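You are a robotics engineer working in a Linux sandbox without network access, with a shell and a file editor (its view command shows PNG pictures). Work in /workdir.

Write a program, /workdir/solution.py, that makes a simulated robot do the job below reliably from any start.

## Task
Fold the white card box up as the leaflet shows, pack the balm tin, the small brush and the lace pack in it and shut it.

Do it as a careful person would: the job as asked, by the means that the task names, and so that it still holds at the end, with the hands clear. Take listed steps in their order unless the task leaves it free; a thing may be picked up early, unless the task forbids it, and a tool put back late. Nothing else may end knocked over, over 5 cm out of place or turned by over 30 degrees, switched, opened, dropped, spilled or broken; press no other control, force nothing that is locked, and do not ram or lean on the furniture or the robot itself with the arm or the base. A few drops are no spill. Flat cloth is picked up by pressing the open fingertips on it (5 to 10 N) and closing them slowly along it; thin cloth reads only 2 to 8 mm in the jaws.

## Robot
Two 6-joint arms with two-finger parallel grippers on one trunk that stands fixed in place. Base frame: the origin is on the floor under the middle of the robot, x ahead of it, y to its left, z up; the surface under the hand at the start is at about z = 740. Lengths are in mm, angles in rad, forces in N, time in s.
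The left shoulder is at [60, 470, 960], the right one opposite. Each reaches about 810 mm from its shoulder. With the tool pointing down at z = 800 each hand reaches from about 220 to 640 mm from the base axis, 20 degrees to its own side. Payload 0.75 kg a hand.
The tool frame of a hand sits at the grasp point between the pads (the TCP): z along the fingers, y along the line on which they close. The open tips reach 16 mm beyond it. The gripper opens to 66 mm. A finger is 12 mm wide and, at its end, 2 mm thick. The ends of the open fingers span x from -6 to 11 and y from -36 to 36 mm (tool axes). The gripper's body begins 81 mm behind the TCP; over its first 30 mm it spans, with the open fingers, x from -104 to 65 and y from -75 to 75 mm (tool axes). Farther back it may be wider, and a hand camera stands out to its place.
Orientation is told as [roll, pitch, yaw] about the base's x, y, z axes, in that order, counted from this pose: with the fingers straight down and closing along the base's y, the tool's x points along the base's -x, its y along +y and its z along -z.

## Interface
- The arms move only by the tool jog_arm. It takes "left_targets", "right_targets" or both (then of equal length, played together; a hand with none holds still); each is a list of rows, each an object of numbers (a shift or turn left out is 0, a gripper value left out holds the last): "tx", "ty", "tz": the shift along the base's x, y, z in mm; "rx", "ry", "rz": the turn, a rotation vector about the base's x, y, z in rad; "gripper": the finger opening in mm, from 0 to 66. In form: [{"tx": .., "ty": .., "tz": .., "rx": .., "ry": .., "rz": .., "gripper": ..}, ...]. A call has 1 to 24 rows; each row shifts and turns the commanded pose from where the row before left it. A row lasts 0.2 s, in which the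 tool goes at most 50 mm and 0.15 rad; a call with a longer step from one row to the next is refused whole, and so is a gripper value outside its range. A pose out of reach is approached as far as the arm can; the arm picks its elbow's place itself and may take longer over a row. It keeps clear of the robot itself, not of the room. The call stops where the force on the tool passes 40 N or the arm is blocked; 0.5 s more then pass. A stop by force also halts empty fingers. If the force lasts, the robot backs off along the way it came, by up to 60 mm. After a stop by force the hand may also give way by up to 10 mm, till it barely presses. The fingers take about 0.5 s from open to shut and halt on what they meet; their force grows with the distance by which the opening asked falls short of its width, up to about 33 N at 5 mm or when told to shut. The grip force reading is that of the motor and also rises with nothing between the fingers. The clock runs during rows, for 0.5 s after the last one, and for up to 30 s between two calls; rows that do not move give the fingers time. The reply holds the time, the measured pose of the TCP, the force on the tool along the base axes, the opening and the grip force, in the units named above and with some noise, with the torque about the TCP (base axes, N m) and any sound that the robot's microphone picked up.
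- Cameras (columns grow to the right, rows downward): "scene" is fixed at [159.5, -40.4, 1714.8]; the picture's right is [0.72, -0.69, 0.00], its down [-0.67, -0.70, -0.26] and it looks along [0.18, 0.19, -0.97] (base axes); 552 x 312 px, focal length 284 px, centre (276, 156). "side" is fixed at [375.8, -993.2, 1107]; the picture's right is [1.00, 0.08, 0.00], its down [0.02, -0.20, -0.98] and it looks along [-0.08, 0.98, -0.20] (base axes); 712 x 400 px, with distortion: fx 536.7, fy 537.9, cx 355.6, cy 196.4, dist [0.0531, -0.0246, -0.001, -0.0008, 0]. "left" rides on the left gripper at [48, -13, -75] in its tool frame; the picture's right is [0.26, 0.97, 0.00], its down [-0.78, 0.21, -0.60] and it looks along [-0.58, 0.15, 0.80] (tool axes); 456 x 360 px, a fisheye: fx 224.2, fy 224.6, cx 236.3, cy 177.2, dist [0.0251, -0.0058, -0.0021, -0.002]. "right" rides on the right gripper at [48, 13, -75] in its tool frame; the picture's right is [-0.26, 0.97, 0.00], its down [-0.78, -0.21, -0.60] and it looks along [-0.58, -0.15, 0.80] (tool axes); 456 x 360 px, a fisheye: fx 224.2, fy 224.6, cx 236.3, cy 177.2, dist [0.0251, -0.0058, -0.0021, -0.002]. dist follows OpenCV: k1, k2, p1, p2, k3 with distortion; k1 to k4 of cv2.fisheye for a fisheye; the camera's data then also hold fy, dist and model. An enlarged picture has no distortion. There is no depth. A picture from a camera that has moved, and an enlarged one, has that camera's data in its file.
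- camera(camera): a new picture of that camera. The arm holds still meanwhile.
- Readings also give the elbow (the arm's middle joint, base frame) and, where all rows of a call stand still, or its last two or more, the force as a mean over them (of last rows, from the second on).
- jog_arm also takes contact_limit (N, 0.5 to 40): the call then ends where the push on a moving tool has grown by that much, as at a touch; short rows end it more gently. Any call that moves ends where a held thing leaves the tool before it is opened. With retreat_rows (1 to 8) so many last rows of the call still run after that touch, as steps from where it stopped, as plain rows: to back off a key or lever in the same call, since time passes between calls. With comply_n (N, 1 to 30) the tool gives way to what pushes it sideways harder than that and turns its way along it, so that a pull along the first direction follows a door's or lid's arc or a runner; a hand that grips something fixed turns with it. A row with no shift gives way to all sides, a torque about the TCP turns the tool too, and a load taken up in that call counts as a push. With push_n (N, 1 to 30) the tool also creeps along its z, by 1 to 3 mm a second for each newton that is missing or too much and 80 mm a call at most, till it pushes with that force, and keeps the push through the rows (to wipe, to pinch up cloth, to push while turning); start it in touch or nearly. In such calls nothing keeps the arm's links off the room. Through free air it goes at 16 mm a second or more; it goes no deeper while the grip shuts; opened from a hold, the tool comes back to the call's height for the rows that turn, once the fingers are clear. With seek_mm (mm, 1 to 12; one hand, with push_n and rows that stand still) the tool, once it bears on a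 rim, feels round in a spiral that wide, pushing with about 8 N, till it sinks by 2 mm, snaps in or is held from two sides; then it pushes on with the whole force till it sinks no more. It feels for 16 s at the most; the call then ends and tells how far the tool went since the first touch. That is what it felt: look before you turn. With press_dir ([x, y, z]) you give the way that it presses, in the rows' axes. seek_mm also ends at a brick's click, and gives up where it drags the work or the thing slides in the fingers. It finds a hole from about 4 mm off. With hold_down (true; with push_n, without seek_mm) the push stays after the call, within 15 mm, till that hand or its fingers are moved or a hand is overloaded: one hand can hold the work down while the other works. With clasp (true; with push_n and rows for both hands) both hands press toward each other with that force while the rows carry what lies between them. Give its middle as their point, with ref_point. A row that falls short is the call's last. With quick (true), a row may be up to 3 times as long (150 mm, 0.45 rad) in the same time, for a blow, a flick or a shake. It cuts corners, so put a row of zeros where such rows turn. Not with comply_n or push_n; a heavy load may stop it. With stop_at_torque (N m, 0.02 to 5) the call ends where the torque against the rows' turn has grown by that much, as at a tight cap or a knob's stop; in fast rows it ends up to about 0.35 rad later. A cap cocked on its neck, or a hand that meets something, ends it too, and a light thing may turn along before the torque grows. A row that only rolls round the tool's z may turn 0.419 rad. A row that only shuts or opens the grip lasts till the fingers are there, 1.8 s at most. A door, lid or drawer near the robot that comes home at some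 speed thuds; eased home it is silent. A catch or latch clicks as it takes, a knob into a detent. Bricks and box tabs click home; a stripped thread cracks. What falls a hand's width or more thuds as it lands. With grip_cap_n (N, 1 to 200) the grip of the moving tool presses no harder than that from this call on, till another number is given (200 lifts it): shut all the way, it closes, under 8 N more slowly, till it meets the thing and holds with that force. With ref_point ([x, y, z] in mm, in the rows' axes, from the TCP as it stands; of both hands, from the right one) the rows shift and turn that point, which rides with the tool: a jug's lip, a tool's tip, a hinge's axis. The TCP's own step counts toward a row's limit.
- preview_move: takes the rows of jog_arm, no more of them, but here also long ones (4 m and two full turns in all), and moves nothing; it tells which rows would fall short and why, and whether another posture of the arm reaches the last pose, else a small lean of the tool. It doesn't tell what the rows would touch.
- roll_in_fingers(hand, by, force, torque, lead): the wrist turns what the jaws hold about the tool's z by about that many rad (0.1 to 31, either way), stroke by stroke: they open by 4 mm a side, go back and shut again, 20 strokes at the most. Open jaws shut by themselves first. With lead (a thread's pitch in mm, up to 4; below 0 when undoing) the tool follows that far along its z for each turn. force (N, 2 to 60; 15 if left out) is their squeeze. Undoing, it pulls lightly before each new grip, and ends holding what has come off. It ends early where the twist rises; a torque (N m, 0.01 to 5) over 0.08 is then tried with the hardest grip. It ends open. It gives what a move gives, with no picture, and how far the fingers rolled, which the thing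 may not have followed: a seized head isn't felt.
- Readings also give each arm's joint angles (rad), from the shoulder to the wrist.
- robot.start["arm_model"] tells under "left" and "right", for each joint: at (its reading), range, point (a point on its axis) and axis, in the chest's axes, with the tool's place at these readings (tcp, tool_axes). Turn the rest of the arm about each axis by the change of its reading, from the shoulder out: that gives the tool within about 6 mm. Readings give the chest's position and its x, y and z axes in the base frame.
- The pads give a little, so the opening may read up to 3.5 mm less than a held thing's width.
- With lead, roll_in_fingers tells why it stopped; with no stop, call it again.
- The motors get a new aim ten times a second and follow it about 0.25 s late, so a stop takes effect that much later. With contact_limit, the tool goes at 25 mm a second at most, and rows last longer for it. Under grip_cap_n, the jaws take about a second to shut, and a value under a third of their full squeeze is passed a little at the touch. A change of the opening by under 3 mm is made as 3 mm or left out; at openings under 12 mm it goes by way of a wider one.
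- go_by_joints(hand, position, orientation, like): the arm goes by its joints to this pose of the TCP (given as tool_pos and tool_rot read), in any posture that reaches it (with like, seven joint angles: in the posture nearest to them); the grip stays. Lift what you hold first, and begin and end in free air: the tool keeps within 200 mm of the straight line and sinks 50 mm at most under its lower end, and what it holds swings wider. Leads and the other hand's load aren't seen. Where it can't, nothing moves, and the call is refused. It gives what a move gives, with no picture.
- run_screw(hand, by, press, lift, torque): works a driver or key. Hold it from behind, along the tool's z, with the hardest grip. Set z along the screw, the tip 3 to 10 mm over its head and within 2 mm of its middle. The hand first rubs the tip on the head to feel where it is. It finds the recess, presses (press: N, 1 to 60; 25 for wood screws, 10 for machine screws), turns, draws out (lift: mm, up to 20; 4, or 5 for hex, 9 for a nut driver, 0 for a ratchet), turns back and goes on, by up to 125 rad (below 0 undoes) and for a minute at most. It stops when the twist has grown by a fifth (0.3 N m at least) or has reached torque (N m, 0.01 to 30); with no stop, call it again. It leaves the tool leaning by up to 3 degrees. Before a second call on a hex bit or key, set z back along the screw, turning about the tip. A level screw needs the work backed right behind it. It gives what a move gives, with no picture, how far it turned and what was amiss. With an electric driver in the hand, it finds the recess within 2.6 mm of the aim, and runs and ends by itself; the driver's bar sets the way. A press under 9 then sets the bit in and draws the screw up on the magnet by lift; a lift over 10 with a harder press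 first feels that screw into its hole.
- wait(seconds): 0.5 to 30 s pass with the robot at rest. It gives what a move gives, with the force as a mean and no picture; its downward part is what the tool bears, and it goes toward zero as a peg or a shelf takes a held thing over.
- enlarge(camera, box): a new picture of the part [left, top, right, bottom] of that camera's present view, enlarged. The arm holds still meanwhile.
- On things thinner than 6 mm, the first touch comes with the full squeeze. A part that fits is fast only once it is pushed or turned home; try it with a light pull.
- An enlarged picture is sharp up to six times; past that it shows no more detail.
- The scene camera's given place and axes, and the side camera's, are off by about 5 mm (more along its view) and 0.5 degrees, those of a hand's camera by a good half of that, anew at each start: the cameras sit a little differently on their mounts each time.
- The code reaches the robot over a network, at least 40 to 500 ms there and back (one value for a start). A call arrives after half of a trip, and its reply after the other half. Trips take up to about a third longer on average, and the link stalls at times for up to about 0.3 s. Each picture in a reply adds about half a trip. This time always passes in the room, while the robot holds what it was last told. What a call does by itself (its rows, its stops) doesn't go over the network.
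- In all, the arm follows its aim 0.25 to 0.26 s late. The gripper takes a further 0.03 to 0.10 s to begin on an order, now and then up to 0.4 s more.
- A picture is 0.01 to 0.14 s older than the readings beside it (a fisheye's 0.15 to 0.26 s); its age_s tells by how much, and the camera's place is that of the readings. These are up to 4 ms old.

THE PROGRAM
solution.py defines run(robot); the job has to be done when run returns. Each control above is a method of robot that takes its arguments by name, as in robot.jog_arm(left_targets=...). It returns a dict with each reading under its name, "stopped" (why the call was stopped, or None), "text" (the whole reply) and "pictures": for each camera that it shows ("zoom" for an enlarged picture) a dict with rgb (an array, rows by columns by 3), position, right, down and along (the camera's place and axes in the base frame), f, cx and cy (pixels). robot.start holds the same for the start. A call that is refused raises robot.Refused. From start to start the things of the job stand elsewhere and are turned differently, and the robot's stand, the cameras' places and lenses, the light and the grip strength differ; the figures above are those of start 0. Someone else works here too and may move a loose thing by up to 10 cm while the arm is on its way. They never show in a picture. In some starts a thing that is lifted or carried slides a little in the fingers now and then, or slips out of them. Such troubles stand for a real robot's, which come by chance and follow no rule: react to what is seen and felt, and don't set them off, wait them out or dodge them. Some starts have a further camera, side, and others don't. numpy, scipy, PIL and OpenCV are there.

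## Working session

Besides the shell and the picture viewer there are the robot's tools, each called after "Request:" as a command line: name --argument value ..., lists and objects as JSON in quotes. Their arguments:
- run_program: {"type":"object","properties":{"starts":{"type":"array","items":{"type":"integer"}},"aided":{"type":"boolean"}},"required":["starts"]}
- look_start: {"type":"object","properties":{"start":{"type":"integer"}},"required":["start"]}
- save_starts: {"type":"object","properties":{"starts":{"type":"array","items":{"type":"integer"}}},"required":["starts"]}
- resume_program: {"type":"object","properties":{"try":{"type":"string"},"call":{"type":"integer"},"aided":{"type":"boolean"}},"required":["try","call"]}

Start 0 reads:
t: 0.0
left_tool_pos: [431.2, 320.6, 1012.6]
left_tool_rot: [0.007, 0.014, -0.002]
left_ft_force: [0.3, 0.9, -0.3]
left_wrist_torque: [-0.02, 0.0, -0.01]
left_width: 65.9
left_grasp_force: 0.1
left_joint angles: [0.382, 0.155, 0.0, 1.532, 0.0, 1.47, 0.38]
left_elbow: [158.0, 431.2, 1247.0]
right_tool_pos: [283.3, -51.1, 1060.4]
right_tool_rot: [-0.012, 0.009, 0.005]
right_ft_force: [-0.9, -0.5, 0.1]
right_wrist_torque: [0.0, -0.03, 0.03]
right_width: 65.9
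right_grasp_force: 0.0
right_joint angles: [1.08, 0.445, 0.0, 0.941, 0.003, 1.772, 1.075]
right_elbow: [146.0, -309.1, 1205.0]
chest position: [0.0, 0.1, 960.1]
chest axes: [[1.0, -0.0002, 0.0], [0.0002, 1.0, 0.0], [0.0, 0.0, 1.0]]
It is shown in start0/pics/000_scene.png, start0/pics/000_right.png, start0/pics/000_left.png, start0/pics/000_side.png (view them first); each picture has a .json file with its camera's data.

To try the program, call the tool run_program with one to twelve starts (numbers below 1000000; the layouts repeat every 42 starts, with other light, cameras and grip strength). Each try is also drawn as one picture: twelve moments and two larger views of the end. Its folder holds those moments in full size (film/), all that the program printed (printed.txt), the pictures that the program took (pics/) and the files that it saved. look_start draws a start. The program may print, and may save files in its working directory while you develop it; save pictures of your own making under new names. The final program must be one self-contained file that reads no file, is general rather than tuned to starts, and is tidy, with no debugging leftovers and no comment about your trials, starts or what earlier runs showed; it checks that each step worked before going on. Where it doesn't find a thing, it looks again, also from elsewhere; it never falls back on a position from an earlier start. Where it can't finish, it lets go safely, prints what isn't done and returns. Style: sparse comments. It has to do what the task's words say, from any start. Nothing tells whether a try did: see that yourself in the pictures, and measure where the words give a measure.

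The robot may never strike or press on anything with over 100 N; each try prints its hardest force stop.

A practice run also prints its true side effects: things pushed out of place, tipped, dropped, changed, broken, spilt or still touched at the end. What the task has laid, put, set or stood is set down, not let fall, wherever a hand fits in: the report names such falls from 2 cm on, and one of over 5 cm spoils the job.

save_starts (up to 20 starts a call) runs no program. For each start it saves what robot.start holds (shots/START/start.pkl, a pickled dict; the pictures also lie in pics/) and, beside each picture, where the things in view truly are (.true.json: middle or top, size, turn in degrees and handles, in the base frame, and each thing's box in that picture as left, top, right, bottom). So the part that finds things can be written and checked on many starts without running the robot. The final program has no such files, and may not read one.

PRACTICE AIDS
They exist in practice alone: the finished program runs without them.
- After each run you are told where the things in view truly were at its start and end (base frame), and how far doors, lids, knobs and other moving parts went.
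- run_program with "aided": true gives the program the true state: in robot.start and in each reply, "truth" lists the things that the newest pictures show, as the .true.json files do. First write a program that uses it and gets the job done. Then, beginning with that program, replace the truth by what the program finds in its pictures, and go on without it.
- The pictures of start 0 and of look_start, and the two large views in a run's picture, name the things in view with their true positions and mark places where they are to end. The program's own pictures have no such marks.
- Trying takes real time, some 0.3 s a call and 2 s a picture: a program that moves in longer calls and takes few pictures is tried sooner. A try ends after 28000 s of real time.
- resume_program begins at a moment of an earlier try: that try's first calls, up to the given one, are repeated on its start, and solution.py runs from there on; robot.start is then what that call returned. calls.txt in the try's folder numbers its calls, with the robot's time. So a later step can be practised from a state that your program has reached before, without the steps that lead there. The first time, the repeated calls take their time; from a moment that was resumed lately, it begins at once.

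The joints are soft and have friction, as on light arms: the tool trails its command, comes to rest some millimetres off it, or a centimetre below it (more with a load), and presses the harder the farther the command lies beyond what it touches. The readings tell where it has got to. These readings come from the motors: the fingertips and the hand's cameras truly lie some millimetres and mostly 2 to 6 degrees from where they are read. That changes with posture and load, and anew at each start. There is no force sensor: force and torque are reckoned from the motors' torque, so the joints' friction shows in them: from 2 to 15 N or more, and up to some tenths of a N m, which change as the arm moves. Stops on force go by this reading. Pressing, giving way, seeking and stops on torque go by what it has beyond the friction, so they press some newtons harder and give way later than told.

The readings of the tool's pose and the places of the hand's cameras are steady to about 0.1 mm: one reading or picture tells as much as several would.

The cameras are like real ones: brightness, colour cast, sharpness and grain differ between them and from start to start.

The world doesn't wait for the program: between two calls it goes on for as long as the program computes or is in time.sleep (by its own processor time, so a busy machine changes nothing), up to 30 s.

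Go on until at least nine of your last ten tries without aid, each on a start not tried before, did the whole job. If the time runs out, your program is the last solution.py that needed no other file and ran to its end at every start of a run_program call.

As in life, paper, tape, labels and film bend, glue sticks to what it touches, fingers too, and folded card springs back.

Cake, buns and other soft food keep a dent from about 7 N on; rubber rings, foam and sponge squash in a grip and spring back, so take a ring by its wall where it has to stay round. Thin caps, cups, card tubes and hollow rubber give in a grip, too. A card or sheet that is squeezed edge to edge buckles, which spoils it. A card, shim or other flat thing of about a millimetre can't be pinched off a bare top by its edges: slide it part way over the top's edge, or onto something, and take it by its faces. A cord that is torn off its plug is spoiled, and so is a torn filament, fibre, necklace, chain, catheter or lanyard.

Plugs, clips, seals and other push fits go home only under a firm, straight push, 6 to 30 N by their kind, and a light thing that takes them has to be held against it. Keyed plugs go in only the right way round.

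```bash
cd /workdir; ls -laR . | head -50; for f in start0/pics/*.json; do echo $f; cat $f; echo; done; nproc; python3 -V; python3 -c "import cv2, scipy, numpy; print(cv2.__version__, scipy.__version__, numpy.__version__)"
```

```text
.:
total 16
drwxr-xr-x  4 agent agent 4096 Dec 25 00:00 .
drwxr-xr-x 22 root  root  4096 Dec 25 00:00 ..
drwxr-xr-x  2 agent agent 4096 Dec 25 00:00 pics
drwxr-xr-x  3 agent agent 4096 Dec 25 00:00 start0

./pics:
total 8
drwxr-xr-x 2 agent agent 4096 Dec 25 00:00 .
drwxr-xr-x 4 agent agent 4096 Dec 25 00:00 ..

./start0:
total 12
drwxr-xr-x 3 agent agent 4096 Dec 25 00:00 .
drwxr-xr-x 4 agent agent 4096 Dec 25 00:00 ..
drwxr-xr-x 2 agent agent 4096 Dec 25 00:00 pics

./start0/pics:
total 1128
drwxr-xr-x 2 agent agent   4096 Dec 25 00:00 .
drwxr-xr-x 3 agent agent   4096 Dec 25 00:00 ..
-rw-r--r-- 1 agent agent    272 Jan  1  1970 000_left.json
-rw-r--r-- 1 agent agent 256420 Jan  1  1970 000_left.png
-rw-r--r-- 1 agent agent    273 Jan  1  1970 000_right.json
-rw-r--r-- 1 agent agent 268825 Jan  1  1970 000_right.png
-rw-r--r-- 1 agent agent    196 Jan  1  1970 000_scene.json
-rw-r--r-- 1 agent agent 265235 Jan  1  1970 000_scene.png
-rw-r--r-- 1 agent agent    273 Jan  1  1970 000_side.json
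-rw-r--r-- 1 agent agent 334331 Jan  1  1970 000_side.png
start0/pics/000_left.json
{"position": [383.6, 306.9, 1087.7], "right": [-0.2535, 0.9673, 0.0098], "down": [0.7846, 0.1998, 0.5869], "along": [0.5657, 0.1565, -0.8096], "f": 224.2, "cx": 236.3, "cy": 177.2, "fy": 224.6, "dist": [0.0251, -0.0058, -0.0021, -0.002], "model": "fisheye", "age_s": 0.16}
start0/pics/000_right.json
{"position": [235.9, -37.1, 1135.8], "right": [0.2519, 0.9676, -0.015], "down": [0.7824, -0.1945, 0.5917], "along": [0.5696, -0.1608, -0.806], "f": 224.2, "cx": 236.3, "cy": 177.2, "fy": 224.6, "dist": [0.0251, -0.0058, -0.0021, -0.002], "model": "fisheye", "age_s": 0.172}
start0/pics/000_scene.json
{"position": [159.5, -40.4, 1714.8], "right": [0.7236, -0.6902, 0.0], "down": [-0.6662, -0.6985, -0.2615], "along": [0.1804, 0.1892, -0.9652], "f": 283.9, "cx": 276.0, "cy": 156.0, "age_s": 0.124}
start0/pics/000_side.json
{"position": [375.8, -993.2, 1107.0], "right": [0.9965, 0.0833, 0.0], "down": [0.0168, -0.201, -0.9794], "along": [-0.0816, 0.976, -0.2017], "f": 536.7, "cx": 355.6, "cy": 196.4, "fy": 537.9, "dist": [0.0531, -0.0246, -0.001, -0.0008, 0], "model": "radial", "age_s": 0.125}
2
Python 3.13.15
4.12.0 1.16.1 2.3.5
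```

View /workdir/start0/pics/000_scene.png

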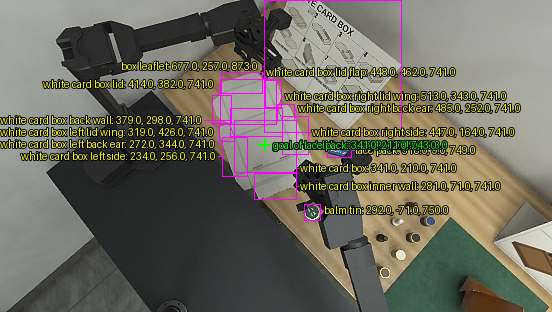

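View /workdir/start0/pics/000_right.png

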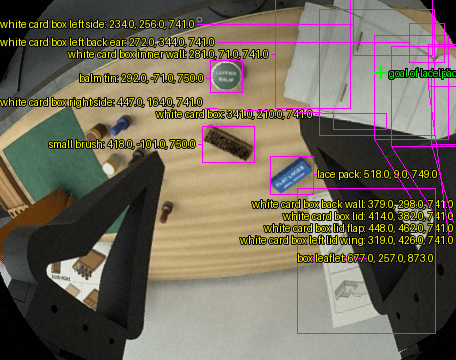

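View /workdir/start0/pics/000_left.png

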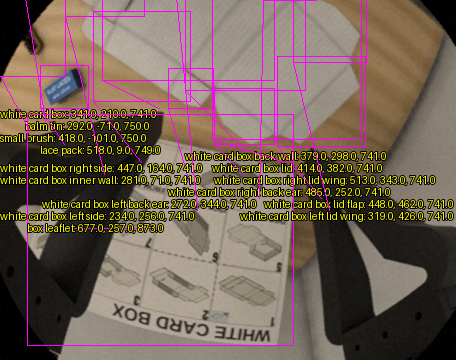

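View /workdir/start0/pics/000_side.png

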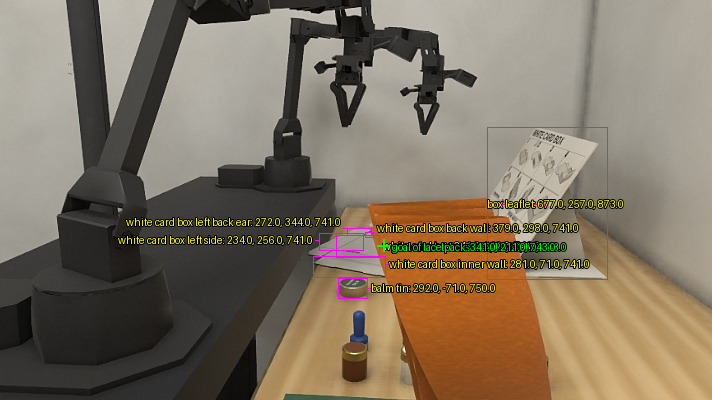

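Request:
save_starts --starts '[0,1,2,3,4,5,6,7,8,9,10,11,12,13,14,15,16,17,18,19]'

```text
shots/0: start.pkl, pics/000_scene.true.json, pics/000_right.true.json, pics/000_left.true.json, pics/000_side.true.json
shots/1: start.pkl, pics/000_scene.true.json, pics/000_right.true.json, pics/000_left.true.json, pics/000_side.true.json
shots/2: start.pkl, pics/000_scene.true.json, pics/000_right.true.json, pics/000_left.true.json, pics/000_side.true.json
shots/3: start.pkl, pics/000_scene.true.json, pics/000_right.true.json, pics/000_left.true.json, pics/000_side.true.json
shots/4: start.pkl, pics/000_scene.true.json, pics/000_right.true.json, pics/000_left.true.json, pics/000_side.true.json
shots/5: start.pkl, pics/000_scene.true.json, pics/000_right.true.json, pics/000_left.true.json, pics/000_side.true.json
shots/6: start.pkl, pics/000_scene.true.json, pics/000_right.true.json, pics/000_left.true.json, pics/000_side.true.json
shots/7: start.pkl, pics/000_scene.true.json, pics/000_right.true.json, pics/000_left.true.json, pics/000_side.true.json
shots/8: start.pkl, pics/000_scene.true.json, pics/000_right.true.json, pics/000_left.true.json, pics/000_side.true.json
shots/9: start.pkl, pics/000_scene.true.json, pics/000_right.true.json, pics/000_left.true.json, pics/000_side.true.json
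shots/10: start.pkl, pics/000_scene.true.json, pics/000_right.true.json, pics/000_left.true.json, pics/000_side.true.json
shots/11: start.pkl, pics/000_scene.true.json, pics/000_right.true.json, pics/000_left.true.json, pics/000_side.true.json
shots/12: start.pkl, pics/000_scene.true.json, pics/000_right.true.json, pics/000_left.true.json, pics/000_side.true.json
shots/13: start.pkl, pics/000_scene.true.json, pics/000_right.true.json, pics/000_left.true.json, pics/000_side.true.json
shots/14: start.pkl, pics/000_scene.true.json, pics/000_right.true.json, pics/000_left.true.json, pics/000_side.true.json
shots/15: start.pkl, pics/000_scene.true.json, pics/000_right.true.json, pics/000_left.true.json, pics/000_side.true.json
shots/16: start.pkl, pics/000_scene.true.json, pics/000_right.true.json, pics/000_left.true.json, pics/000_side.true.json
shots/17: start.pkl, pics/000_scene.true.json, pics/000_right.true.json, pics/000_left.true.json, pics/000_side.true.json
shots/18: start.pkl, pics/000_scene.true.json, pics/000_right.true.json, pics/000_left.true.json, pics/000_side.true.json
shots/19: start.pkl, pics/000_scene.true.json, pics/000_right.true.json, pics/000_left.true.json, pics/000_side.true.json
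```

Request:
save_starts --starts '[20,21,22,23,24,25,26,27,28,29,30,31,32,33,34,35,36,37,38,39]'

```text
shots/20: start.pkl, pics/000_scene.true.json, pics/000_right.true.json, pics/000_left.true.json, pics/000_side.true.json
shots/21: start.pkl, pics/000_scene.true.json, pics/000_right.true.json, pics/000_left.true.json, pics/000_side.true.json
shots/22: start.pkl, pics/000_scene.true.json, pics/000_right.true.json, pics/000_left.true.json, pics/000_side.true.json
shots/23: start.pkl, pics/000_scene.true.json, pics/000_right.true.json, pics/000_left.true.json, pics/000_side.true.json
shots/24: start.pkl, pics/000_scene.true.json, pics/000_right.true.json, pics/000_left.true.json, pics/000_side.true.json
shots/25: start.pkl, pics/000_scene.true.json, pics/000_right.true.json, pics/000_left.true.json, pics/000_side.true.json
shots/26: start.pkl, pics/000_scene.true.json, pics/000_right.true.json, pics/000_left.true.json, pics/000_side.true.json
shots/27: start.pkl, pics/000_scene.true.json, pics/000_right.true.json, pics/000_left.true.json, pics/000_side.true.json
shots/28: start.pkl, pics/000_scene.true.json, pics/000_right.true.json, pics/000_left.true.json, pics/000_side.true.json
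shots/29: start.pkl, pics/000_scene.true.json, pics/000_right.true.json, pics/000_left.true.json, pics/000_side.true.json
shots/30: start.pkl, pics/000_scene.true.json, pics/000_right.true.json, pics/000_left.true.json, pics/000_side.true.json
shots/31: start.pkl, pics/000_scene.true.json, pics/000_right.true.json, pics/000_left.true.json, pics/000_side.true.json
shots/32: start.pkl, pics/000_scene.true.json, pics/000_right.true.json, pics/000_left.true.json, pics/000_side.true.json
shots/33: start.pkl, pics/000_scene.true.json, pics/000_right.true.json, pics/000_left.true.json, pics/000_side.true.json
shots/34: start.pkl, pics/000_scene.true.json, pics/000_right.true.json, pics/000_left.true.json, pics/000_side.true.json
shots/35: start.pkl, pics/000_scene.true.json, pics/000_right.true.json, pics/000_left.true.json, pics/000_side.true.json
shots/36: start.pkl, pics/000_scene.true.json, pics/000_right.true.json, pics/000_left.true.json, pics/000_side.true.json
shots/37: start.pkl, pics/000_scene.true.json, pics/000_right.true.json, pics/000_left.true.json, pics/000_side.true.json
shots/38: start.pkl, pics/000_scene.true.json, pics/000_right.true.json, pics/000_left.true.json, pics/000_side.true.json
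shots/39: start.pkl, pics/000_scene.true.json, pics/000_right.true.json, pics/000_left.true.json, pics/000_side.true.json
```

```bash
cd /workdir; ls shots/0 shots/0/pics; cat shots/0/pics/000_scene.true.json; python3 -c "
import pickle
s=pickle.load(open('shots/0/start.pkl','rb'))
for k,v in s.items():
    if k=='pictures':
        for c,p in v.items(): print(c,{a:(b if a!='rgb' else b.shape) for a,b in p.items()})
    else: print(k,':',v)
"
```

```text
shots/0:
pics
start.pkl

shots/0/pics:
000_left.json
000_left.png
000_left.true.json
000_right.json
000_right.png
000_right.true.json
000_scene.json
000_scene.png
000_scene.true.json
000_side.json
000_side.png
000_side.true.json
{"time_s": 0.0, "things": [{"name": "white card box", "centre": [341.0, 210.0, 741.0], "size": [183.0, 143.0, 3.0], "yaw": -23.0, "tilt": 0, "foot_top_z": [740.0, 743.0], "box": [234, 120, 296, 172]}, {"name": "balm tin", "centre": [292.0, -71.0, 750.0], "size": [52.0, 52.0, 20.0], "yaw": 72.0, "tilt": 0, "foot_top_z": [740.0, 760.0], "box": [304, 204, 320, 220]}, {"name": "white card box inside", "top": [341.0, 211.0, 743.0], "size": [156.0, 106.0], "yaw": -23.0}, {"name": "small brush", "centre": [418.0, -101.0, 750.0], "size": [100.0, 32.0, 20.0], "yaw": -133.0, "tilt": 0, "foot_top_z": [740.0, 760.0]}, {"name": "lace pack", "centre": [518.0, 9.0, 749.0], "size": [85.0, 36.0, 19.0], "yaw": 121.0, "tilt": 0, "foot_top_z": [740.0, 759.0], "box": [327, 143, 351, 157]}, {"name": "white card box back wall", "centre": [379.0, 298.0, 741.0], "moves": "turns", "axis": [0.92, -0.39, 0.0], "pivot": [369.0, 276.0, 741.0], "now": -0.0, "shut_open": [90.0, 0.0], "box": [230, 108, 282, 136]}, {"name": "white card box lid", "centre": [414.0, 382.0, 741.0], "moves": "turns", "axis": [0.92, -0.39, 0.0], "pivot":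 [388.0, 321.0, 741.0], "now": -0.0, "shut_open": [90.0, 0.0], "box": [220, 79, 276, 124]}, {"name": "white card box right lid wing", "centre": [513.0, 343.0, 741.0], "handles": [[530.0, 348.0, 741.0]], "moves": "turns", "axis": [-0.39, -0.92, 0.0], "pivot": [494.0, 348.0, 741.0], "now": 0.0, "shut_open": [90.0, 0.0], "box": [265, 80, 281, 107]}, {"name": "white card box right back ear", "centre": [485.0, 252.0, 741.0], "handles": [[489.0, 273.0, 741.0]], "moves": "turns", "axis": [0.92, -0.39, 0.0], "pivot": [475.0, 227.0, 741.0], "now": 0.0, "shut_open": [90.0, 0.0], "box": [277, 104, 294, 120]}, {"name": "white card box lid flap", "centre": [448.0, 462.0, 741.0], "handles": [[453.0, 473.0, 741.0]], "moves": "turns", "axis": [0.92, -0.39, 0.0], "pivot": [440.0, 443.0, 741.0], "now": 0.0, "shut_open": [90.0, 0.0], "box": [221, 72, 262, 93]}, {"name": "box leaflet", "centre": [677.0, 257.0, 873.0], "size": [420.0, 193.0, 265.0], "yaw": -88.0, "tilt": 0, "foot_top_z": [740.0, 1005.0], "box": [264, 0, 401, 132]}, {"name": "white card box left lid wing", "centre": [319.0, 426.0, 741.0], "handles": [[310.0, 443.0, 741.0]], "moves": "turns", "axis": [0.39, 0.92, 0.0], "pivot": [334.0, 416.0, 741.0], "now": 0.0, "shut_open": [90.0, 0.0], "box": [212, 95, 231, 123]}, {"name": "white card box right side", "centre": [447.0, 164.0, 741.0], "moves": "turns", "axis": [-0.39, -0.92, 0.0], "pivot": [425.0, 174.0, 741.0], "now": 0.0, "shut_open": [90.0, 0.0], "box": [282, 116, 308, 154]}, {"name": "white card box left back ear", "centre": [272.0, 344.0, 741.0], "handles": [[289.0, 359.0, 741.0]], "moves": "turns", "axis": [0.92, -0.39, 0.0], "pivot": [260.0, 319.0, 741.0], "now": 0.0, "shut_open": [90.0, 0.0], "box": [219, 124, 234, 141]}, {"name": "white card box inner wall", "centre":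 [281.0, 71.0, 741.0], "handles": [[275.0, 56.0, 741.0]], "moves": "turns", "axis": [-0.92, 0.39, 0.0], "pivot": [291.0, 93.0, 741.0], "now": -0.0, "shut_open": [90.0, 0.0], "box": [254, 173, 296, 199]}, {"name": "white card box left side", "centre": [234.0, 256.0, 741.0], "moves": "turns", "axis": [0.39, 0.92, 0.0], "pivot": [257.0, 246.0, 741.0], "now": 0.0, "shut_open": [90.0, 0.0], "box": [222, 137, 247, 176]}]}stopped : None
text : t: 0.0
left_tool_pos: [431.2, 320.6, 1012.6]
left_tool_rot: [0.007, 0.014, -0.002]
left_ft_force: [0.3, 0.9, -0.3]
left_wrist_torque: [-0.02, 0.0, -0.01]
left_width: 65.9
left_grasp_force: 0.1
left_joint angles: [0.382, 0.155, 0.0, 1.532, 0.0, 1.47, 0.38]
left_elbow: [158.0, 431.2, 1247.0]
right_tool_pos: [283.3, -51.1, 1060.4]
right_tool_rot: [-0.012, 0.009, 0.005]
right_ft_force: [-0.9, -0.5, 0.1]
right_wrist_torque: [0.0, -0.03, 0.03]
right_width: 65.9
right_grasp_force: 0.0
right_joint angles: [1.08, 0.445, 0.0, 0.941, 0.003, 1.772, 1.075]
right_elbow: [146.0, -309.1, 1205.0]
chest position: [0.0, 0.1, 960.1]
chest axes: [[1.0, -0.0002, 0.0], [0.0002, 1.0, 0.0], [0.0, 0.0, 1.0]]
t : 0.0
left_tool_pos : [431.2, 320.6, 1012.6]
left_tool_rot : [0.007, 0.014, -0.002]
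left_ft_force : [0.3, 0.9, -0.3]
left_wrist_torque : [-0.02, 0.0, -0.01]
left_width : 65.9
left_grasp_force : 0.1
left_joint angles : [0.382, 0.155, 0.0, 1.532, 0.0, 1.47, 0.38]
left_elbow : [158.0, 431.2, 1247.0]
right_tool_pos : [283.3, -51.1, 1060.4]
right_tool_rot : [-0.012, 0.009, 0.005]
right_ft_force : [-0.9, -0.5, 0.1]
right_wrist_torque : [0.0, -0.03, 0.03]
right_width : 65.9
right_grasp_force : 0.0
right_joint angles : [1.08, 0.445, 0.0, 0.941, 0.003, 1.772, 1.075]
right_elbow : [146.0, -309.1, 1205.0]
chest position : [0.0, 0.1, 960.1]
chest axes : [[1.0, -0.0002, 0.0], [0.0002, 1.0, 0.0], [0.0, 0.0, 1.0]]
scene {'position': array([ 159.5,  -40.4, 1714.8]), 'right': array([ 0.7236, -0.6902,  0.    ]), 'down': array([-0.6662, -0.6985, -0.2615]), 'along': array([ 0.1804,  0.1892, -0.9652]), 'f': 283.9, 'cx': 276.0, 'cy': 156.0, 'age_s': 0.124, 'rgb': (312, 552, 3)}
right {'position': array([ 235.9,  -37.1, 1135.8]), 'right': array([ 0.2519,  0.9676, -0.015 ]), 'down': array([ 0.7824, -0.1945,  0.5917]), 'along': array([ 0.5696, -0.1608, -0.806 ]), 'f': 224.2, 'cx': 236.3, 'cy': 177.2, 'fy': 224.6, 'dist': array([ 0.0251, -0.0058, -0.0021, -0.002 ]), 'model': 'fisheye', 'age_s': 0.172, 'rgb': (360, 456, 3)}
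left {'position': array([ 383.6,  306.9, 1087.7]), 'right': array([-0.2535,  0.9673,  0.0098]), 'down': array([0.7846, 0.1998, 0.5869]), 'along': array([ 0.5657,  0.1565, -0.8096]), 'f': 224.2, 'cx': 236.3, 'cy': 177.2, 'fy': 224.6, 'dist': array([ 0.0251, -0.0058, -0.0021, -0.002 ]), 'model': 'fisheye', 'age_s': 0.16, 'rgb': (360, 456, 3)}
side {'position': array([ 375.8, -993.2, 1107. ]), 'right': array([0.9965, 0.0833, 0.    ]), 'down': array([ 0.0168, -0.201 , -0.9794]), 'along': array([-0.0816,  0.976 , -0.2017]), 'f': 536.7, 'cx': 355.6, 'cy': 196.4, 'fy': 537.9, 'dist': array([ 0.0531, -0.0246, -0.001 , -0.0008,  0.    ]), 'model': 'radial', 'age_s': 0.125, 'rgb': (400, 712, 3)}
arm_model : {'left': {'at': [0.3831, 0.15481, 0.0, 1.5324, -0.00052, 1.46992, 0.38083], 'range': [[-3.05433, 3.05433], [-1.81514, 1.22173], [0.0, 0.0], [0.03491, 3.10669], [-3.05433, 3.05433], [-1.8326, 2.19911], [-3.05433, 3.05433]], 'point': [[60.0, 470.0, -48.0], [60.0, 470.0, 0.0], [60.0, 470.0, 0.0], [157.5, 430.7, 287.2], [341.7, 356.5, 264.0], [433.9, 319.3, 252.3], [432.4, 320.0, 147.6]], 'axis': [[0.0, 0.0, -1.0], [0.3738, 0.9275, 0.0], [0.0, 0.0, 0.0], [0.3738, 0.9275, 0.0], [-0.9212, 0.3712, 0.1163], [0.3738, 0.9275, 0.0006], [0.0143, -0.0064, 0.9999]], 'slides': [False, False, False, False, False, False, False], 'tcp': [431.1, 320.6, 52.6], 'tool_axes': [[-0.9999, 0.0014, 0.0135], [0.0015, 1.0, 0.0063], [-0.0135, 0.0064, -0.9999]]}, 'right': {'at': [1.08036, 0.44541, 0.0, 0.94056, 0.00279, 1.77168, 1.07495], 'range': [[-3.05433, 3.05433], [-1.81514, 1.22173], [0.0, 0.0], [0.03491, 3.10669], [-3.05433, 3.05433], [-1.8326, 2.19911], [-3.05433, 3.05433]], 'point': [[60.0, -470.0, -48.1], [60.0, -470.0, 0.0], [60.0, -470.0, 0.0], [146.2, -308.6, 245.1], [238.8, -135.1, 281.8], [285.1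, -48.4, 300.2], [284.1, -49.8, 195.5]], 'axis': [[0.0, 0.0, 1.0], [-0.8821, 0.471, 0.0], [0.0, 0.0, 0.0], [-0.8821, 0.471, 0.0], [0.463, 0.8671, 0.1837], [-0.8824, 0.4706, 0.0027], [-0.01, -0.0129, -0.9999]], 'slides': [False, False, False, False, False, False, False], 'tcp': [283.2, -51.0, 100.5], 'tool_axes': [[-0.9999, -0.0051, 0.0093], [-0.0052, 0.9999, -0.0129], [-0.0092, -0.0129, -0.9999]]}}
```

```bash
cd /workdir; python3 -c "
import json,glob,pickle,numpy as np
for i in range(40):
    T={}
    for f in glob.glob(f'shots/{i}/pics/*.true.json'):
        for t in json.load(open(f))['things']: T[t['name']]=t
    s=pickle.load(open(f'shots/{i}/start.pkl','rb'))
    b=T['white card box']
    print(i,'box',b['centre'],b['size'],b['yaw'],'in',T.get('white card box inside',{}).get('size'),[ (n,T[n]['centre'],T[n]['yaw'],T[n]['size']) for n in ['balm tin','small brush','lace pack','box leaflet'] if n in T], list(s['pictures']), s['pictures']['scene']['position'], s['pictures']['scene']['rgb'].shape)
    if i<3: print(list(T))
"

```

```text
0 box [341.0, 210.0, 741.0] [183.0, 143.0, 3.0] -23.0 in [156.0, 106.0] [('balm tin', [292.0, -71.0, 750.0], 72.0, [52.0, 52.0, 20.0]), ('small brush', [418.0, -101.0, 750.0], -133.0, [100.0, 32.0, 20.0]), ('lace pack', [518.0, 9.0, 749.0], 121.0, [85.0, 36.0, 19.0]), ('box leaflet', [677.0, 257.0, 873.0], -88.0, [420.0, 193.0, 265.0])] ['scene', 'right', 'left', 'side'] [ 159.5  -40.4 1714.8] (312, 552, 3)
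['white card box', 'balm tin', 'white card box inside', 'small brush', 'lace pack', 'white card box back wall', 'white card box lid', 'white card box right lid wing', 'white card box right back ear', 'white card box lid flap', 'box leaflet', 'white card box left lid wing', 'white card box right side', 'white card box left back ear', 'white card box inner wall', 'white card box left side']
1 box [421.0, 274.0, 741.0] [183.0, 143.0, 3.0] -14.0 in [156.0, 106.0] [('balm tin', [288.0, 50.0, 750.0], -9.0, [52.0, 52.0, 20.0]), ('small brush', [399.0, 11.0, 750.0], 126.0, [100.0, 32.0, 20.0]), ('lace pack', [598.0, 92.0, 749.0], -6.0, [85.0, 36.0, 19.0])] ['scene', 'right', 'left', 'side'] [ 132.4   77.8 1719.2] (312, 552, 3)
['white card box', 'balm tin', 'white card box inside', 'small brush', 'lace pack', 'blue cream dauber', 'black cream dauber', 'white card box inner wall', 'white cream dauber', 'white card box back wall', 'white card box left back ear', 'white card box lid', 'white card box left lid wing', 'white card box wall top', 'brown cream jar', 'white cream jar']
2 box [346.0, 146.0, 741.0] [183.0, 143.0, 3.0] -12.0 in [156.0, 106.0] [('balm tin', [515.0, -39.0, 750.0], 98.0, [52.0, 52.0, 20.0]), ('small brush', [373.0, -131.0, 750.0], 59.0, [100.0, 32.0, 20.0]), ('lace pack', [507.0, -147.0, 749.0], -116.0, [85.0, 36.0, 19.0])] ['scene', 'right', 'left', 'side'] [ 189.7   48.8 1748.1] (312, 552, 3)
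['white card box', 'balm tin', 'white card box inside', 'small brush', 'lace pack', 'white card box right side', 'white card box back wall', 'white card box right back ear', 'white card box front wall', 'white card box right front ear', 'white card box wall top', 'white card box left side', 'white card box left back ear', 'white card box lid', 'white card box inner wall', 'white card box right lid wing']
3 box [316.0, 292.0, 741.0] [183.0, 143.0, 3.0] 9.0 in [156.0, 106.0] [('balm tin', [581.0, 108.0, 750.0], 166.0, [52.0, 52.0, 20.0]), ('small brush', [306.0, -41.0, 750.0], -138.0, [100.0, 32.0, 20.0]), ('lace pack', [473.0, 85.0, 749.0], -113.0, [85.0, 36.0, 19.0]), ('box leaflet', [638.0, 381.0, 873.0], -93.0, [420.0, 193.0, 265.0])] ['scene', 'right', 'left', 'side'] [ -40.3 -191.5 1910.7] (312, 552, 3)
4 box [524.0, 321.0, 741.0] [183.0, 143.0, 3.0] 3.0 in [156.0, 106.0] [('balm tin', [332.0, 61.0, 750.0], 148.0, [52.0, 52.0, 20.0]), ('small brush', [492.0, -10.0, 750.0], -101.0, [100.0, 32.0, 20.0]), ('lace pack', [588.0, 49.0, 749.0], -76.0, [85.0, 36.0, 19.0])] ['scene', 'right', 'left', 'side'] [-152.4 -150.7 2241.5] (312, 552, 3)
5 box [381.0, 269.0, 741.0] [183.0, 143.0, 3.0] -22.0 in [156.0, 106.0] [('balm tin', [326.0, -22.0, 750.0], 98.0, [52.0, 52.0, 20.0]), ('small brush', [461.0, -77.0, 750.0], -78.0, [100.0, 32.0, 20.0]), ('lace pack', [554.0, -72.0, 749.0], 98.0, [85.0, 36.0, 19.0])] ['scene', 'right', 'left', 'side'] [ 260.8   77.2 1770.5] (312, 552, 3)
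6 box [459.0, 330.0, 741.0] [183.0, 143.0, 3.0] 29.0 in [156.0, 106.0] [('balm tin', [435.0, -10.0, 750.0], 101.0, [52.0, 52.0, 20.0]), ('small brush', [556.0, 62.0, 750.0], -171.0, [100.0, 32.0, 20.0]), ('lace pack', [609.0, -91.0, 749.0], -70.0, [85.0, 36.0, 19.0])] ['scene', 'right', 'left', 'side'] [ 291.7    7.3 1793.8] (312, 552, 3)
7 box [449.0, 195.0, 741.0] [183.0, 143.0, 3.0] 36.0 in [156.0, 106.0] [('balm tin', [445.0, -172.0, 750.0], 89.0, [52.0, 52.0, 20.0]), ('small brush', [483.0, -71.0, 750.0], 123.0, [100.0, 32.0, 20.0]), ('lace pack', [332.0, -185.0, 749.0], -142.0, [85.0, 36.0, 19.0])] ['scene', 'right', 'left', 'side'] [ 542.3  111.8 1770.5] (312, 552, 3)
8 box [373.0, 204.0, 741.0] [183.0, 143.0, 3.0] 13.0 in [156.0, 106.0] [('balm tin', [289.0, -35.0, 750.0], -163.0, [52.0, 52.0, 20.0]), ('small brush', [415.0, -77.0, 750.0], 0.0, [100.0, 32.0, 20.0]), ('lace pack', [523.0, -78.0, 749.0], 55.0, [85.0, 36.0, 19.0])] ['scene', 'right', 'left', 'side'] [ 116.5  116.3 1747.1] (312, 552, 3)
9 box [471.0, 230.0, 741.0] [183.0, 143.0, 3.0] 15.0 in [156.0, 106.0] [('balm tin', [405.0, -40.0, 750.0], 173.0, [52.0, 52.0, 20.0]), ('small brush', [304.0, 63.0, 750.0], -100.0, [100.0, 32.0, 20.0]), ('lace pack', [547.0, -58.0, 749.0], -156.0, [85.0, 36.0, 19.0])] ['scene', 'right', 'left', 'side'] [  38.9 -190.6 1909.7] (312, 552, 3)
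10 box [388.0, 174.0, 741.0] [183.0, 143.0, 3.0] 35.0 in [156.0, 106.0] [('balm tin', [462.0, -94.0, 750.0], -35.0, [52.0, 52.0, 20.0]), ('small brush', [313.0, -168.0, 750.0], 164.0, [100.0, 32.0, 20.0]), ('lace pack', [619.0, -117.0, 749.0], -173.0, [85.0, 36.0, 19.0])] ['scene', 'right', 'left', 'side'] [  73.8  -75.6 1738.3] (312, 552, 3)
11 box [395.0, 175.0, 741.0] [183.0, 143.0, 3.0] 20.0 in [156.0, 106.0] [('balm tin', [304.0, -85.0, 750.0], 143.0, [52.0, 52.0, 20.0]), ('small brush', [410.0, -126.0, 750.0], -70.0, [100.0, 32.0, 20.0]), ('lace pack', [602.0, -130.0, 749.0], 176.0, [85.0, 36.0, 19.0])] ['scene', 'right', 'left', 'side'] [ 157.7   40.3 1785.9] (312, 552, 3)
12 box [392.0, 300.0, 741.0] [183.0, 143.0, 3.0] -7.0 in [156.0, 106.0] [('balm tin', [303.0, -1.0, 750.0], -113.0, [52.0, 52.0, 20.0]), ('small brush', [383.0, -189.0, 750.0], -138.0, [100.0, 32.0, 20.0]), ('lace pack', [504.0, -46.0, 749.0], 39.0, [85.0, 36.0, 19.0])] ['scene', 'right', 'left', 'side'] [ 483.6  217.2 2159.9] (312, 552, 3)
13 box [356.0, 211.0, 741.0] [183.0, 143.0, 3.0] 11.0 in [156.0, 106.0] [('balm tin', [469.0, -12.0, 750.0], -2.0, [52.0, 52.0, 20.0]), ('small brush', [361.0, -49.0, 750.0], 102.0, [100.0, 32.0, 20.0]), ('lace pack', [421.0, -166.0, 749.0], 58.0, [85.0, 36.0, 19.0])] ['scene', 'right', 'left', 'side'] [ 117.   113.1 1755.3] (312, 552, 3)
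14 box [318.0, 256.0, 741.0] [183.0, 143.0, 3.0] 9.0 in [156.0, 106.0] [('balm tin', [324.0, 25.0, 750.0], -163.0, [52.0, 52.0, 20.0]), ('small brush', [521.0, -21.0, 750.0], 144.0, [100.0, 32.0, 20.0]), ('lace pack', [411.0, -73.0, 749.0], -93.0, [85.0, 36.0, 19.0])] ['scene', 'right', 'left', 'side'] [ 198.9  216.1 1757.4] (312, 552, 3)
15 box [483.0, 199.0, 741.0] [183.0, 143.0, 3.0] 0.0 in [156.0, 106.0] [('balm tin', [421.0, -41.0, 750.0], 120.0, [52.0, 52.0, 20.0]), ('small brush', [523.0, -121.0, 750.0], -177.0, [100.0, 32.0, 20.0]), ('lace pack', [348.0, 9.0, 749.0], -96.0, [85.0, 36.0, 19.0])] ['scene', 'right', 'left', 'side'] [ 559.   206.5 1736.1] (312, 552, 3)
16 box [516.0, 266.0, 741.0] [183.0, 143.0, 3.0] 1.0 in [156.0, 106.0] [('balm tin', [385.0, 54.0, 750.0], -173.0, [52.0, 52.0, 20.0]), ('small brush', [316.0, -48.0, 750.0], 57.0, [100.0, 32.0, 20.0]), ('lace pack', [592.0, 28.0, 749.0], 28.0, [85.0, 36.0, 19.0])] ['scene', 'right', 'left', 'side'] [  99.5 -172.6 2030.6] (312, 552, 3)
17 box [423.0, 257.0, 741.0] [183.0, 143.0, 3.0] 28.0 in [156.0, 106.0] [('balm tin', [301.0, -36.0, 750.0], -87.0, [52.0, 52.0, 20.0]), ('small brush', [490.0, -35.0, 750.0], -26.0, [100.0, 32.0, 20.0]), ('lace pack', [605.0, 41.0, 749.0], 139.0, [85.0, 36.0, 19.0])] ['scene', 'right', 'left', 'side'] [ 495.2  283.6 1799.2] (312, 552, 3)
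18 box [349.0, 212.0, 741.0] [183.0, 143.0, 3.0] -16.0 in [156.0, 106.0] [('balm tin', [337.0, -216.0, 750.0], -45.0, [52.0, 52.0, 20.0]), ('small brush', [417.0, -40.0, 750.0], -135.0, [100.0, 32.0, 20.0]), ('lace pack', [291.0, -45.0, 749.0], -10.0, [85.0, 36.0, 19.0])] ['scene', 'right', 'left', 'side'] [ 119.2  123.1 1763.5] (312, 552, 3)
19 box [358.0, 263.0, 741.0] [183.0, 143.0, 3.0] 19.0 in [156.0, 106.0] [('balm tin', [285.0, 69.0, 750.0], -24.0, [52.0, 52.0, 20.0]), ('small brush', [454.0, -112.0, 750.0], -37.0, [100.0, 32.0, 20.0]), ('lace pack', [383.0, 0.0, 749.0], -119.0, [85.0, 36.0, 19.0])] ['scene', 'right', 'left', 'side'] [ 125.7  324.9 1763.3] (312, 552, 3)
20 box [336.0, 253.0, 741.0] [183.0, 143.0, 3.0] 26.0 in [156.0, 106.0] [('balm tin', [291.0, 11.0, 750.0], 161.0, [52.0, 52.0, 20.0]), ('small brush', [323.0, -80.0, 750.0], -154.0, [100.0, 32.0, 20.0]), ('lace pack', [455.0, 29.0, 749.0], -35.0, [85.0, 36.0, 19.0]), ('box leaflet', [662.0, 234.0, 873.0], -86.0, [420.0, 193.0, 265.0])] ['scene', 'right', 'left', 'side'] [ 113.9   97.9 1748.3] (312, 552, 3)
21 box [453.0, 235.0, 741.0] [183.0, 143.0, 3.0] -16.0 in [156.0, 106.0] [('balm tin', [551.0, -52.0, 750.0], 175.0, [52.0, 52.0, 20.0]), ('small brush', [408.0, -178.0, 750.0], -141.0, [100.0, 32.0, 20.0]), ('lace pack', [328.0, 2.0, 749.0], -130.0, [85.0, 36.0, 19.0])] ['scene', 'right', 'left', 'side'] [ 320.   223.3 1777.6] (312, 552, 3)
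22 box [399.0, 228.0, 741.0] [183.0, 143.0, 3.0] 27.0 in [156.0, 106.0] [('balm tin', [318.0, -14.0, 750.0], -147.0, [52.0, 52.0, 20.0]), ('small brush', [603.0, -136.0, 750.0], -54.0, [100.0, 32.0, 20.0]), ('lace pack', [491.0, -19.0, 749.0], 140.0, [85.0, 36.0, 19.0])] ['scene', 'right', 'left', 'side'] [ 257.6  265.6 1809.5] (312, 552, 3)
23 box [464.0, 240.0, 741.0] [183.0, 143.0, 3.0] -7.0 in [156.0, 106.0] [('balm tin', [566.0, -67.0, 750.0], -90.0, [52.0, 52.0, 20.0]), ('small brush', [434.0, -81.0, 750.0], 76.0, [100.0, 32.0, 20.0]), ('lace pack', [497.0, 19.0, 749.0], 166.0, [85.0, 36.0, 19.0])] ['scene', 'right', 'left', 'side'] [ 713.   208.8 1700.1] (312, 552, 3)
24 box [411.0, 201.0, 741.0] [183.0, 143.0, 3.0] 10.0 in [156.0, 106.0] [('balm tin', [316.0, -35.0, 750.0], 11.0, [52.0, 52.0, 20.0]), ('small brush', [537.0, -30.0, 750.0], -133.0, [100.0, 32.0, 20.0]), ('lace pack', [462.0, -158.0, 749.0], 104.0, [85.0, 36.0, 19.0])] ['scene', 'right', 'left', 'side'] [ 270.6 -168.7 1702.8] (312, 552, 3)
25 box [394.0, 262.0, 741.0] [183.0, 143.0, 3.0] 27.0 in [156.0, 106.0] [('balm tin', [345.0, -80.0, 750.0], -159.0, [52.0, 52.0, 20.0]), ('small brush', [324.0, -194.0, 750.0], -95.0, [100.0, 32.0, 20.0]), ('lace pack', [443.0, -40.0, 749.0], -84.0, [85.0, 36.0, 19.0])] ['scene', 'right', 'left', 'side'] [ 219.7   38.3 1812.2] (312, 552, 3)
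26 box [433.0, 271.0, 741.0] [183.0, 143.0, 3.0] 9.0 in [156.0, 106.0] [('balm tin', [335.0, 2.0, 750.0], -6.0, [52.0, 52.0, 20.0]), ('small brush', [524.0, 29.0, 750.0], -111.0, [100.0, 32.0, 20.0]), ('lace pack', [412.0, -7.0, 749.0], 104.0, [85.0, 36.0, 19.0])] ['scene', 'right', 'left', 'side'] [ 2.4000e+01 -1.2000e+00  2.0446e+03] (312, 552, 3)
27 box [480.0, 230.0, 741.0] [183.0, 143.0, 3.0] -10.0 in [156.0, 106.0] [('balm tin', [277.0, -13.0, 750.0], -161.0, [52.0, 52.0, 20.0]), ('small brush', [400.0, -73.0, 750.0], 96.0, [100.0, 32.0, 20.0]), ('lace pack', [467.0, -194.0, 749.0], -7.0, [85.0, 36.0, 19.0])] ['scene', 'right', 'left', 'side'] [  57.7 -136.7 2090.6] (312, 552, 3)
28 box [451.0, 220.0, 741.0] [183.0, 143.0, 3.0] -35.0 in [156.0, 106.0] [('balm tin', [559.0, -136.0, 750.0], 42.0, [52.0, 52.0, 20.0]), ('small brush', [482.0, -38.0, 750.0], 35.0, [100.0, 32.0, 20.0]), ('lace pack', [373.0, -112.0, 749.0], 113.0, [85.0, 36.0, 19.0])] ['scene', 'right', 'left', 'side'] [  31.   424.8 2033.6] (312, 552, 3)
29 box [483.0, 239.0, 741.0] [183.0, 143.0, 3.0] -4.0 in [156.0, 106.0] [('balm tin', [374.0, -26.0, 750.0], 108.0, [52.0, 52.0, 20.0]), ('small brush', [515.0, -126.0, 750.0], -56.0, [100.0, 32.0, 20.0]), ('lace pack', [501.0, -20.0, 749.0], 9.0, [85.0, 36.0, 19.0])] ['scene', 'right', 'left', 'side'] [ 290.2  251.2 1761. ] (312, 552, 3)
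30 box [391.0, 187.0, 741.0] [183.0, 143.0, 3.0] -25.0 in [156.0, 106.0] [('balm tin', [354.0, -151.0, 750.0], 71.0, [52.0, 52.0, 20.0]), ('small brush', [450.0, -90.0, 750.0], 88.0, [100.0, 32.0, 20.0]), ('lace pack', [599.0, -55.0, 749.0], -54.0, [85.0, 36.0, 19.0])] ['scene', 'right', 'left', 'side'] [ -93.7  198.7 2027.8] (312, 552, 3)
31 box [440.0, 354.0, 741.0] [183.0, 143.0, 3.0] 21.0 in [156.0, 106.0] [('balm tin', [368.0, 51.0, 750.0], 139.0, [52.0, 52.0, 20.0]), ('small brush', [363.0, -115.0, 750.0], -74.0, [100.0, 32.0, 20.0]), ('lace pack', [480.0, -75.0, 749.0], 71.0, [85.0, 36.0, 19.0])] ['scene', 'right', 'left', 'side'] [ 543.8  441.8 2148.4] (312, 552, 3)
32 box [385.0, 196.0, 741.0] [183.0, 143.0, 3.0] -24.0 in [156.0, 106.0] [('balm tin', [291.0, -48.0, 750.0], -68.0, [52.0, 52.0, 20.0]), ('small brush', [389.0, -66.0, 750.0], 82.0, [100.0, 32.0, 20.0]), ('lace pack', [560.0, -17.0, 749.0], -176.0, [85.0, 36.0, 19.0]), ('box leaflet', [722.0, 287.0, 873.0], -105.0, [420.0, 193.0, 265.0])] ['scene', 'right', 'left', 'side'] [ -21.1  344.4 2070.7] (312, 552, 3)
33 box [520.0, 335.0, 741.0] [183.0, 143.0, 3.0] 7.0 in [156.0, 106.0] [('balm tin', [362.0, 137.0, 750.0], -19.0, [52.0, 52.0, 20.0]), ('small brush', [402.0, -18.0, 750.0], 136.0, [100.0, 32.0, 20.0]), ('lace pack', [507.0, -107.0, 749.0], -5.0, [85.0, 36.0, 19.0])] ['scene', 'right', 'left', 'side'] [ 124.1  167.6 1745.4] (312, 552, 3)
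34 box [335.0, 204.0, 741.0] [183.0, 143.0, 3.0] -20.0 in [156.0, 106.0] [('balm tin', [424.0, -105.0, 750.0], 50.0, [52.0, 52.0, 20.0]), ('small brush', [305.0, -75.0, 750.0], 48.0, [100.0, 32.0, 20.0]), ('lace pack', [527.0, 34.0, 749.0], 37.0, [85.0, 36.0, 19.0])] ['scene', 'right', 'left', 'side'] [ 147.5  130.  1702. ] (312, 552, 3)
35 box [339.0, 240.0, 741.0] [183.0, 143.0, 3.0] -21.0 in [156.0, 106.0] [('balm tin', [305.0, -4.0, 750.0], 5.0, [52.0, 52.0, 20.0]), ('small brush', [554.0, 97.0, 750.0], -121.0, [100.0, 32.0, 20.0]), ('lace pack', [372.0, -131.0, 749.0], -115.0, [85.0, 36.0, 19.0])] ['scene', 'right', 'left', 'side'] [  99.5   36.1 1758.9] (312, 552, 3)
36 box [480.0, 229.0, 741.0] [183.0, 143.0, 3.0] 8.0 in [156.0, 106.0] [('balm tin', [312.0, 34.0, 750.0], -117.0, [52.0, 52.0, 20.0]), ('small brush', [377.0, -82.0, 750.0], 112.0, [100.0, 32.0, 20.0]), ('lace pack', [483.0, -42.0, 749.0], -90.0, [85.0, 36.0, 19.0])] ['scene', 'right', 'left', 'side'] [ 364.6  -60.6 1725.6] (312, 552, 3)
37 box [425.0, 215.0, 741.0] [183.0, 143.0, 3.0] 5.0 in [156.0, 106.0] [('balm tin', [532.0, -47.0, 750.0], -161.0, [52.0, 52.0, 20.0]), ('small brush', [493.0, -184.0, 750.0], -36.0, [100.0, 32.0, 20.0]), ('lace pack', [380.0, -41.0, 749.0], -1.0, [85.0, 36.0, 19.0])] ['scene', 'right', 'left', 'side'] [ 269.7  243.9 1773.6] (312, 552, 3)
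38 box [436.0, 226.0, 741.0] [183.0, 143.0, 3.0] 2.0 in [156.0, 106.0] [('balm tin', [368.0, -154.0, 750.0], -10.0, [52.0, 52.0, 20.0]), ('small brush', [303.0, -9.0, 750.0], 53.0, [100.0, 32.0, 20.0]), ('lace pack', [463.0, -92.0, 749.0], -168.0, [85.0, 36.0, 19.0])] ['scene', 'right', 'left', 'side'] [  40.9  217.6 1743.5] (312, 552, 3)
39 box [460.0, 256.0, 741.0] [183.0, 143.0, 3.0] 24.0 in [156.0, 106.0] [('balm tin', [326.0, 55.0, 750.0], 120.0, [52.0, 52.0, 20.0]), ('small brush', [576.0, -1.0, 750.0], 38.0, [100.0, 32.0, 20.0]), ('lace pack', [337.0, -70.0, 749.0], 5.0, [85.0, 36.0, 19.0])] ['scene', 'right', 'left', 'side'] [ -14.6   56.  2047.7] (312, 552, 3)
```

```bash
cd /workdir; python3 -c "
import pickle,numpy as np,cv2
ims=[]
for i in range(12):
    s=pickle.load(open(f'shots/{i}/start.pkl','rb'))
    ims.append(cv2.resize(s['pictures']['scene']['rgb'],(552,312)))
M=np.vstack([np.hstack(ims[r*3:r*3+3]) for r in range(4)])
cv2.imwrite('/tmp/m.png',M[:,:,::-1])
"

```

```text
(no output)
```

View /tmp/m.png

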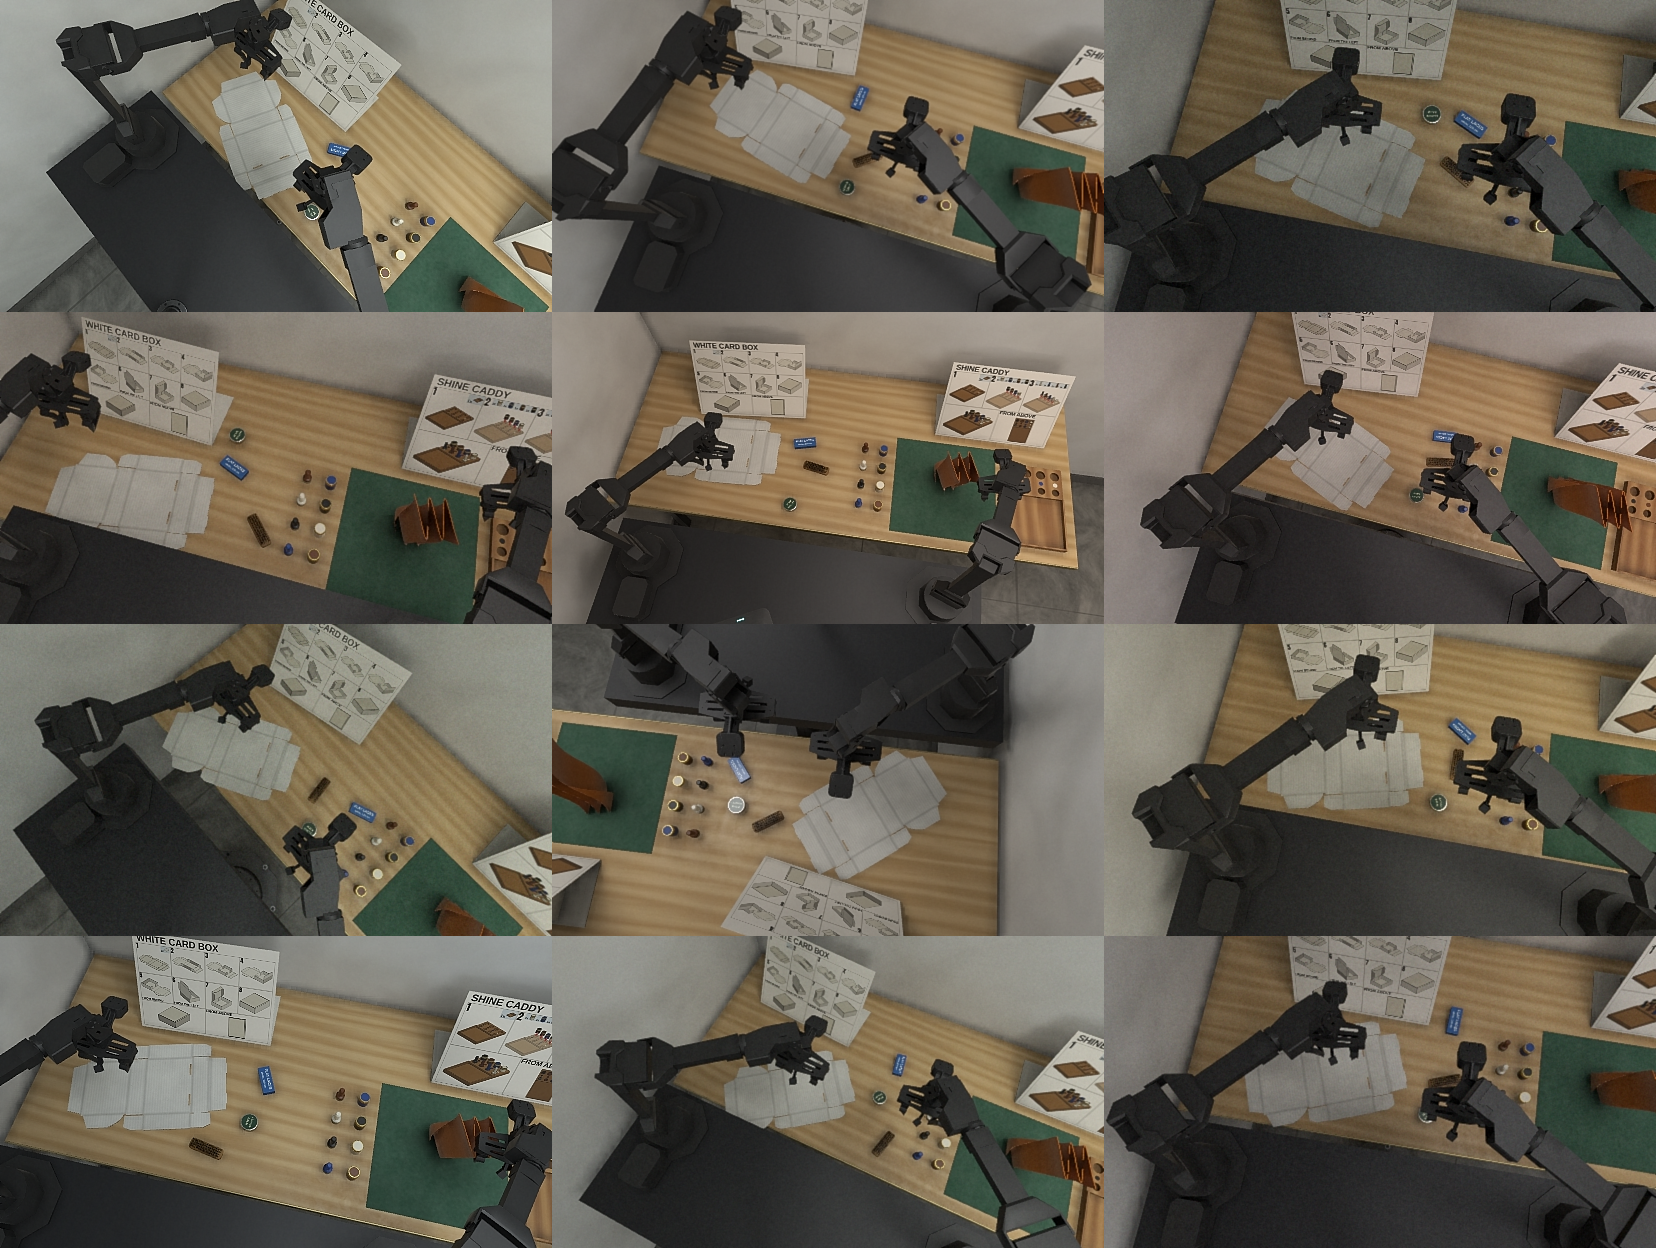

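```bash
cd /workdir; cat > solution.py <<'E'
import json, numpy as np
def run(robot):
    print(json.dumps(robot.start.get('truth')))
    robot.enlarge(camera='scene', box=[75,0,235,140])
    robot.enlarge(camera='scene', box=[80,20,160,80])
    robot.enlarge(camera='scene', box=[150,35,230,95])
    robot.enlarge(camera='scene', box=[80,55,160,115])
    robot.enlarge(camera='scene', box=[145,75,225,135])
    robot.enlarge(camera='scene', box=[40,130,225,250])
    robot.enlarge(camera='scene', box=[40,135,132,235])
    robot.enlarge(camera='scene', box=[125,140,220,240])
    r=robot.camera(camera='side')
    print(r.keys())
E
```

```text
(no output)
```

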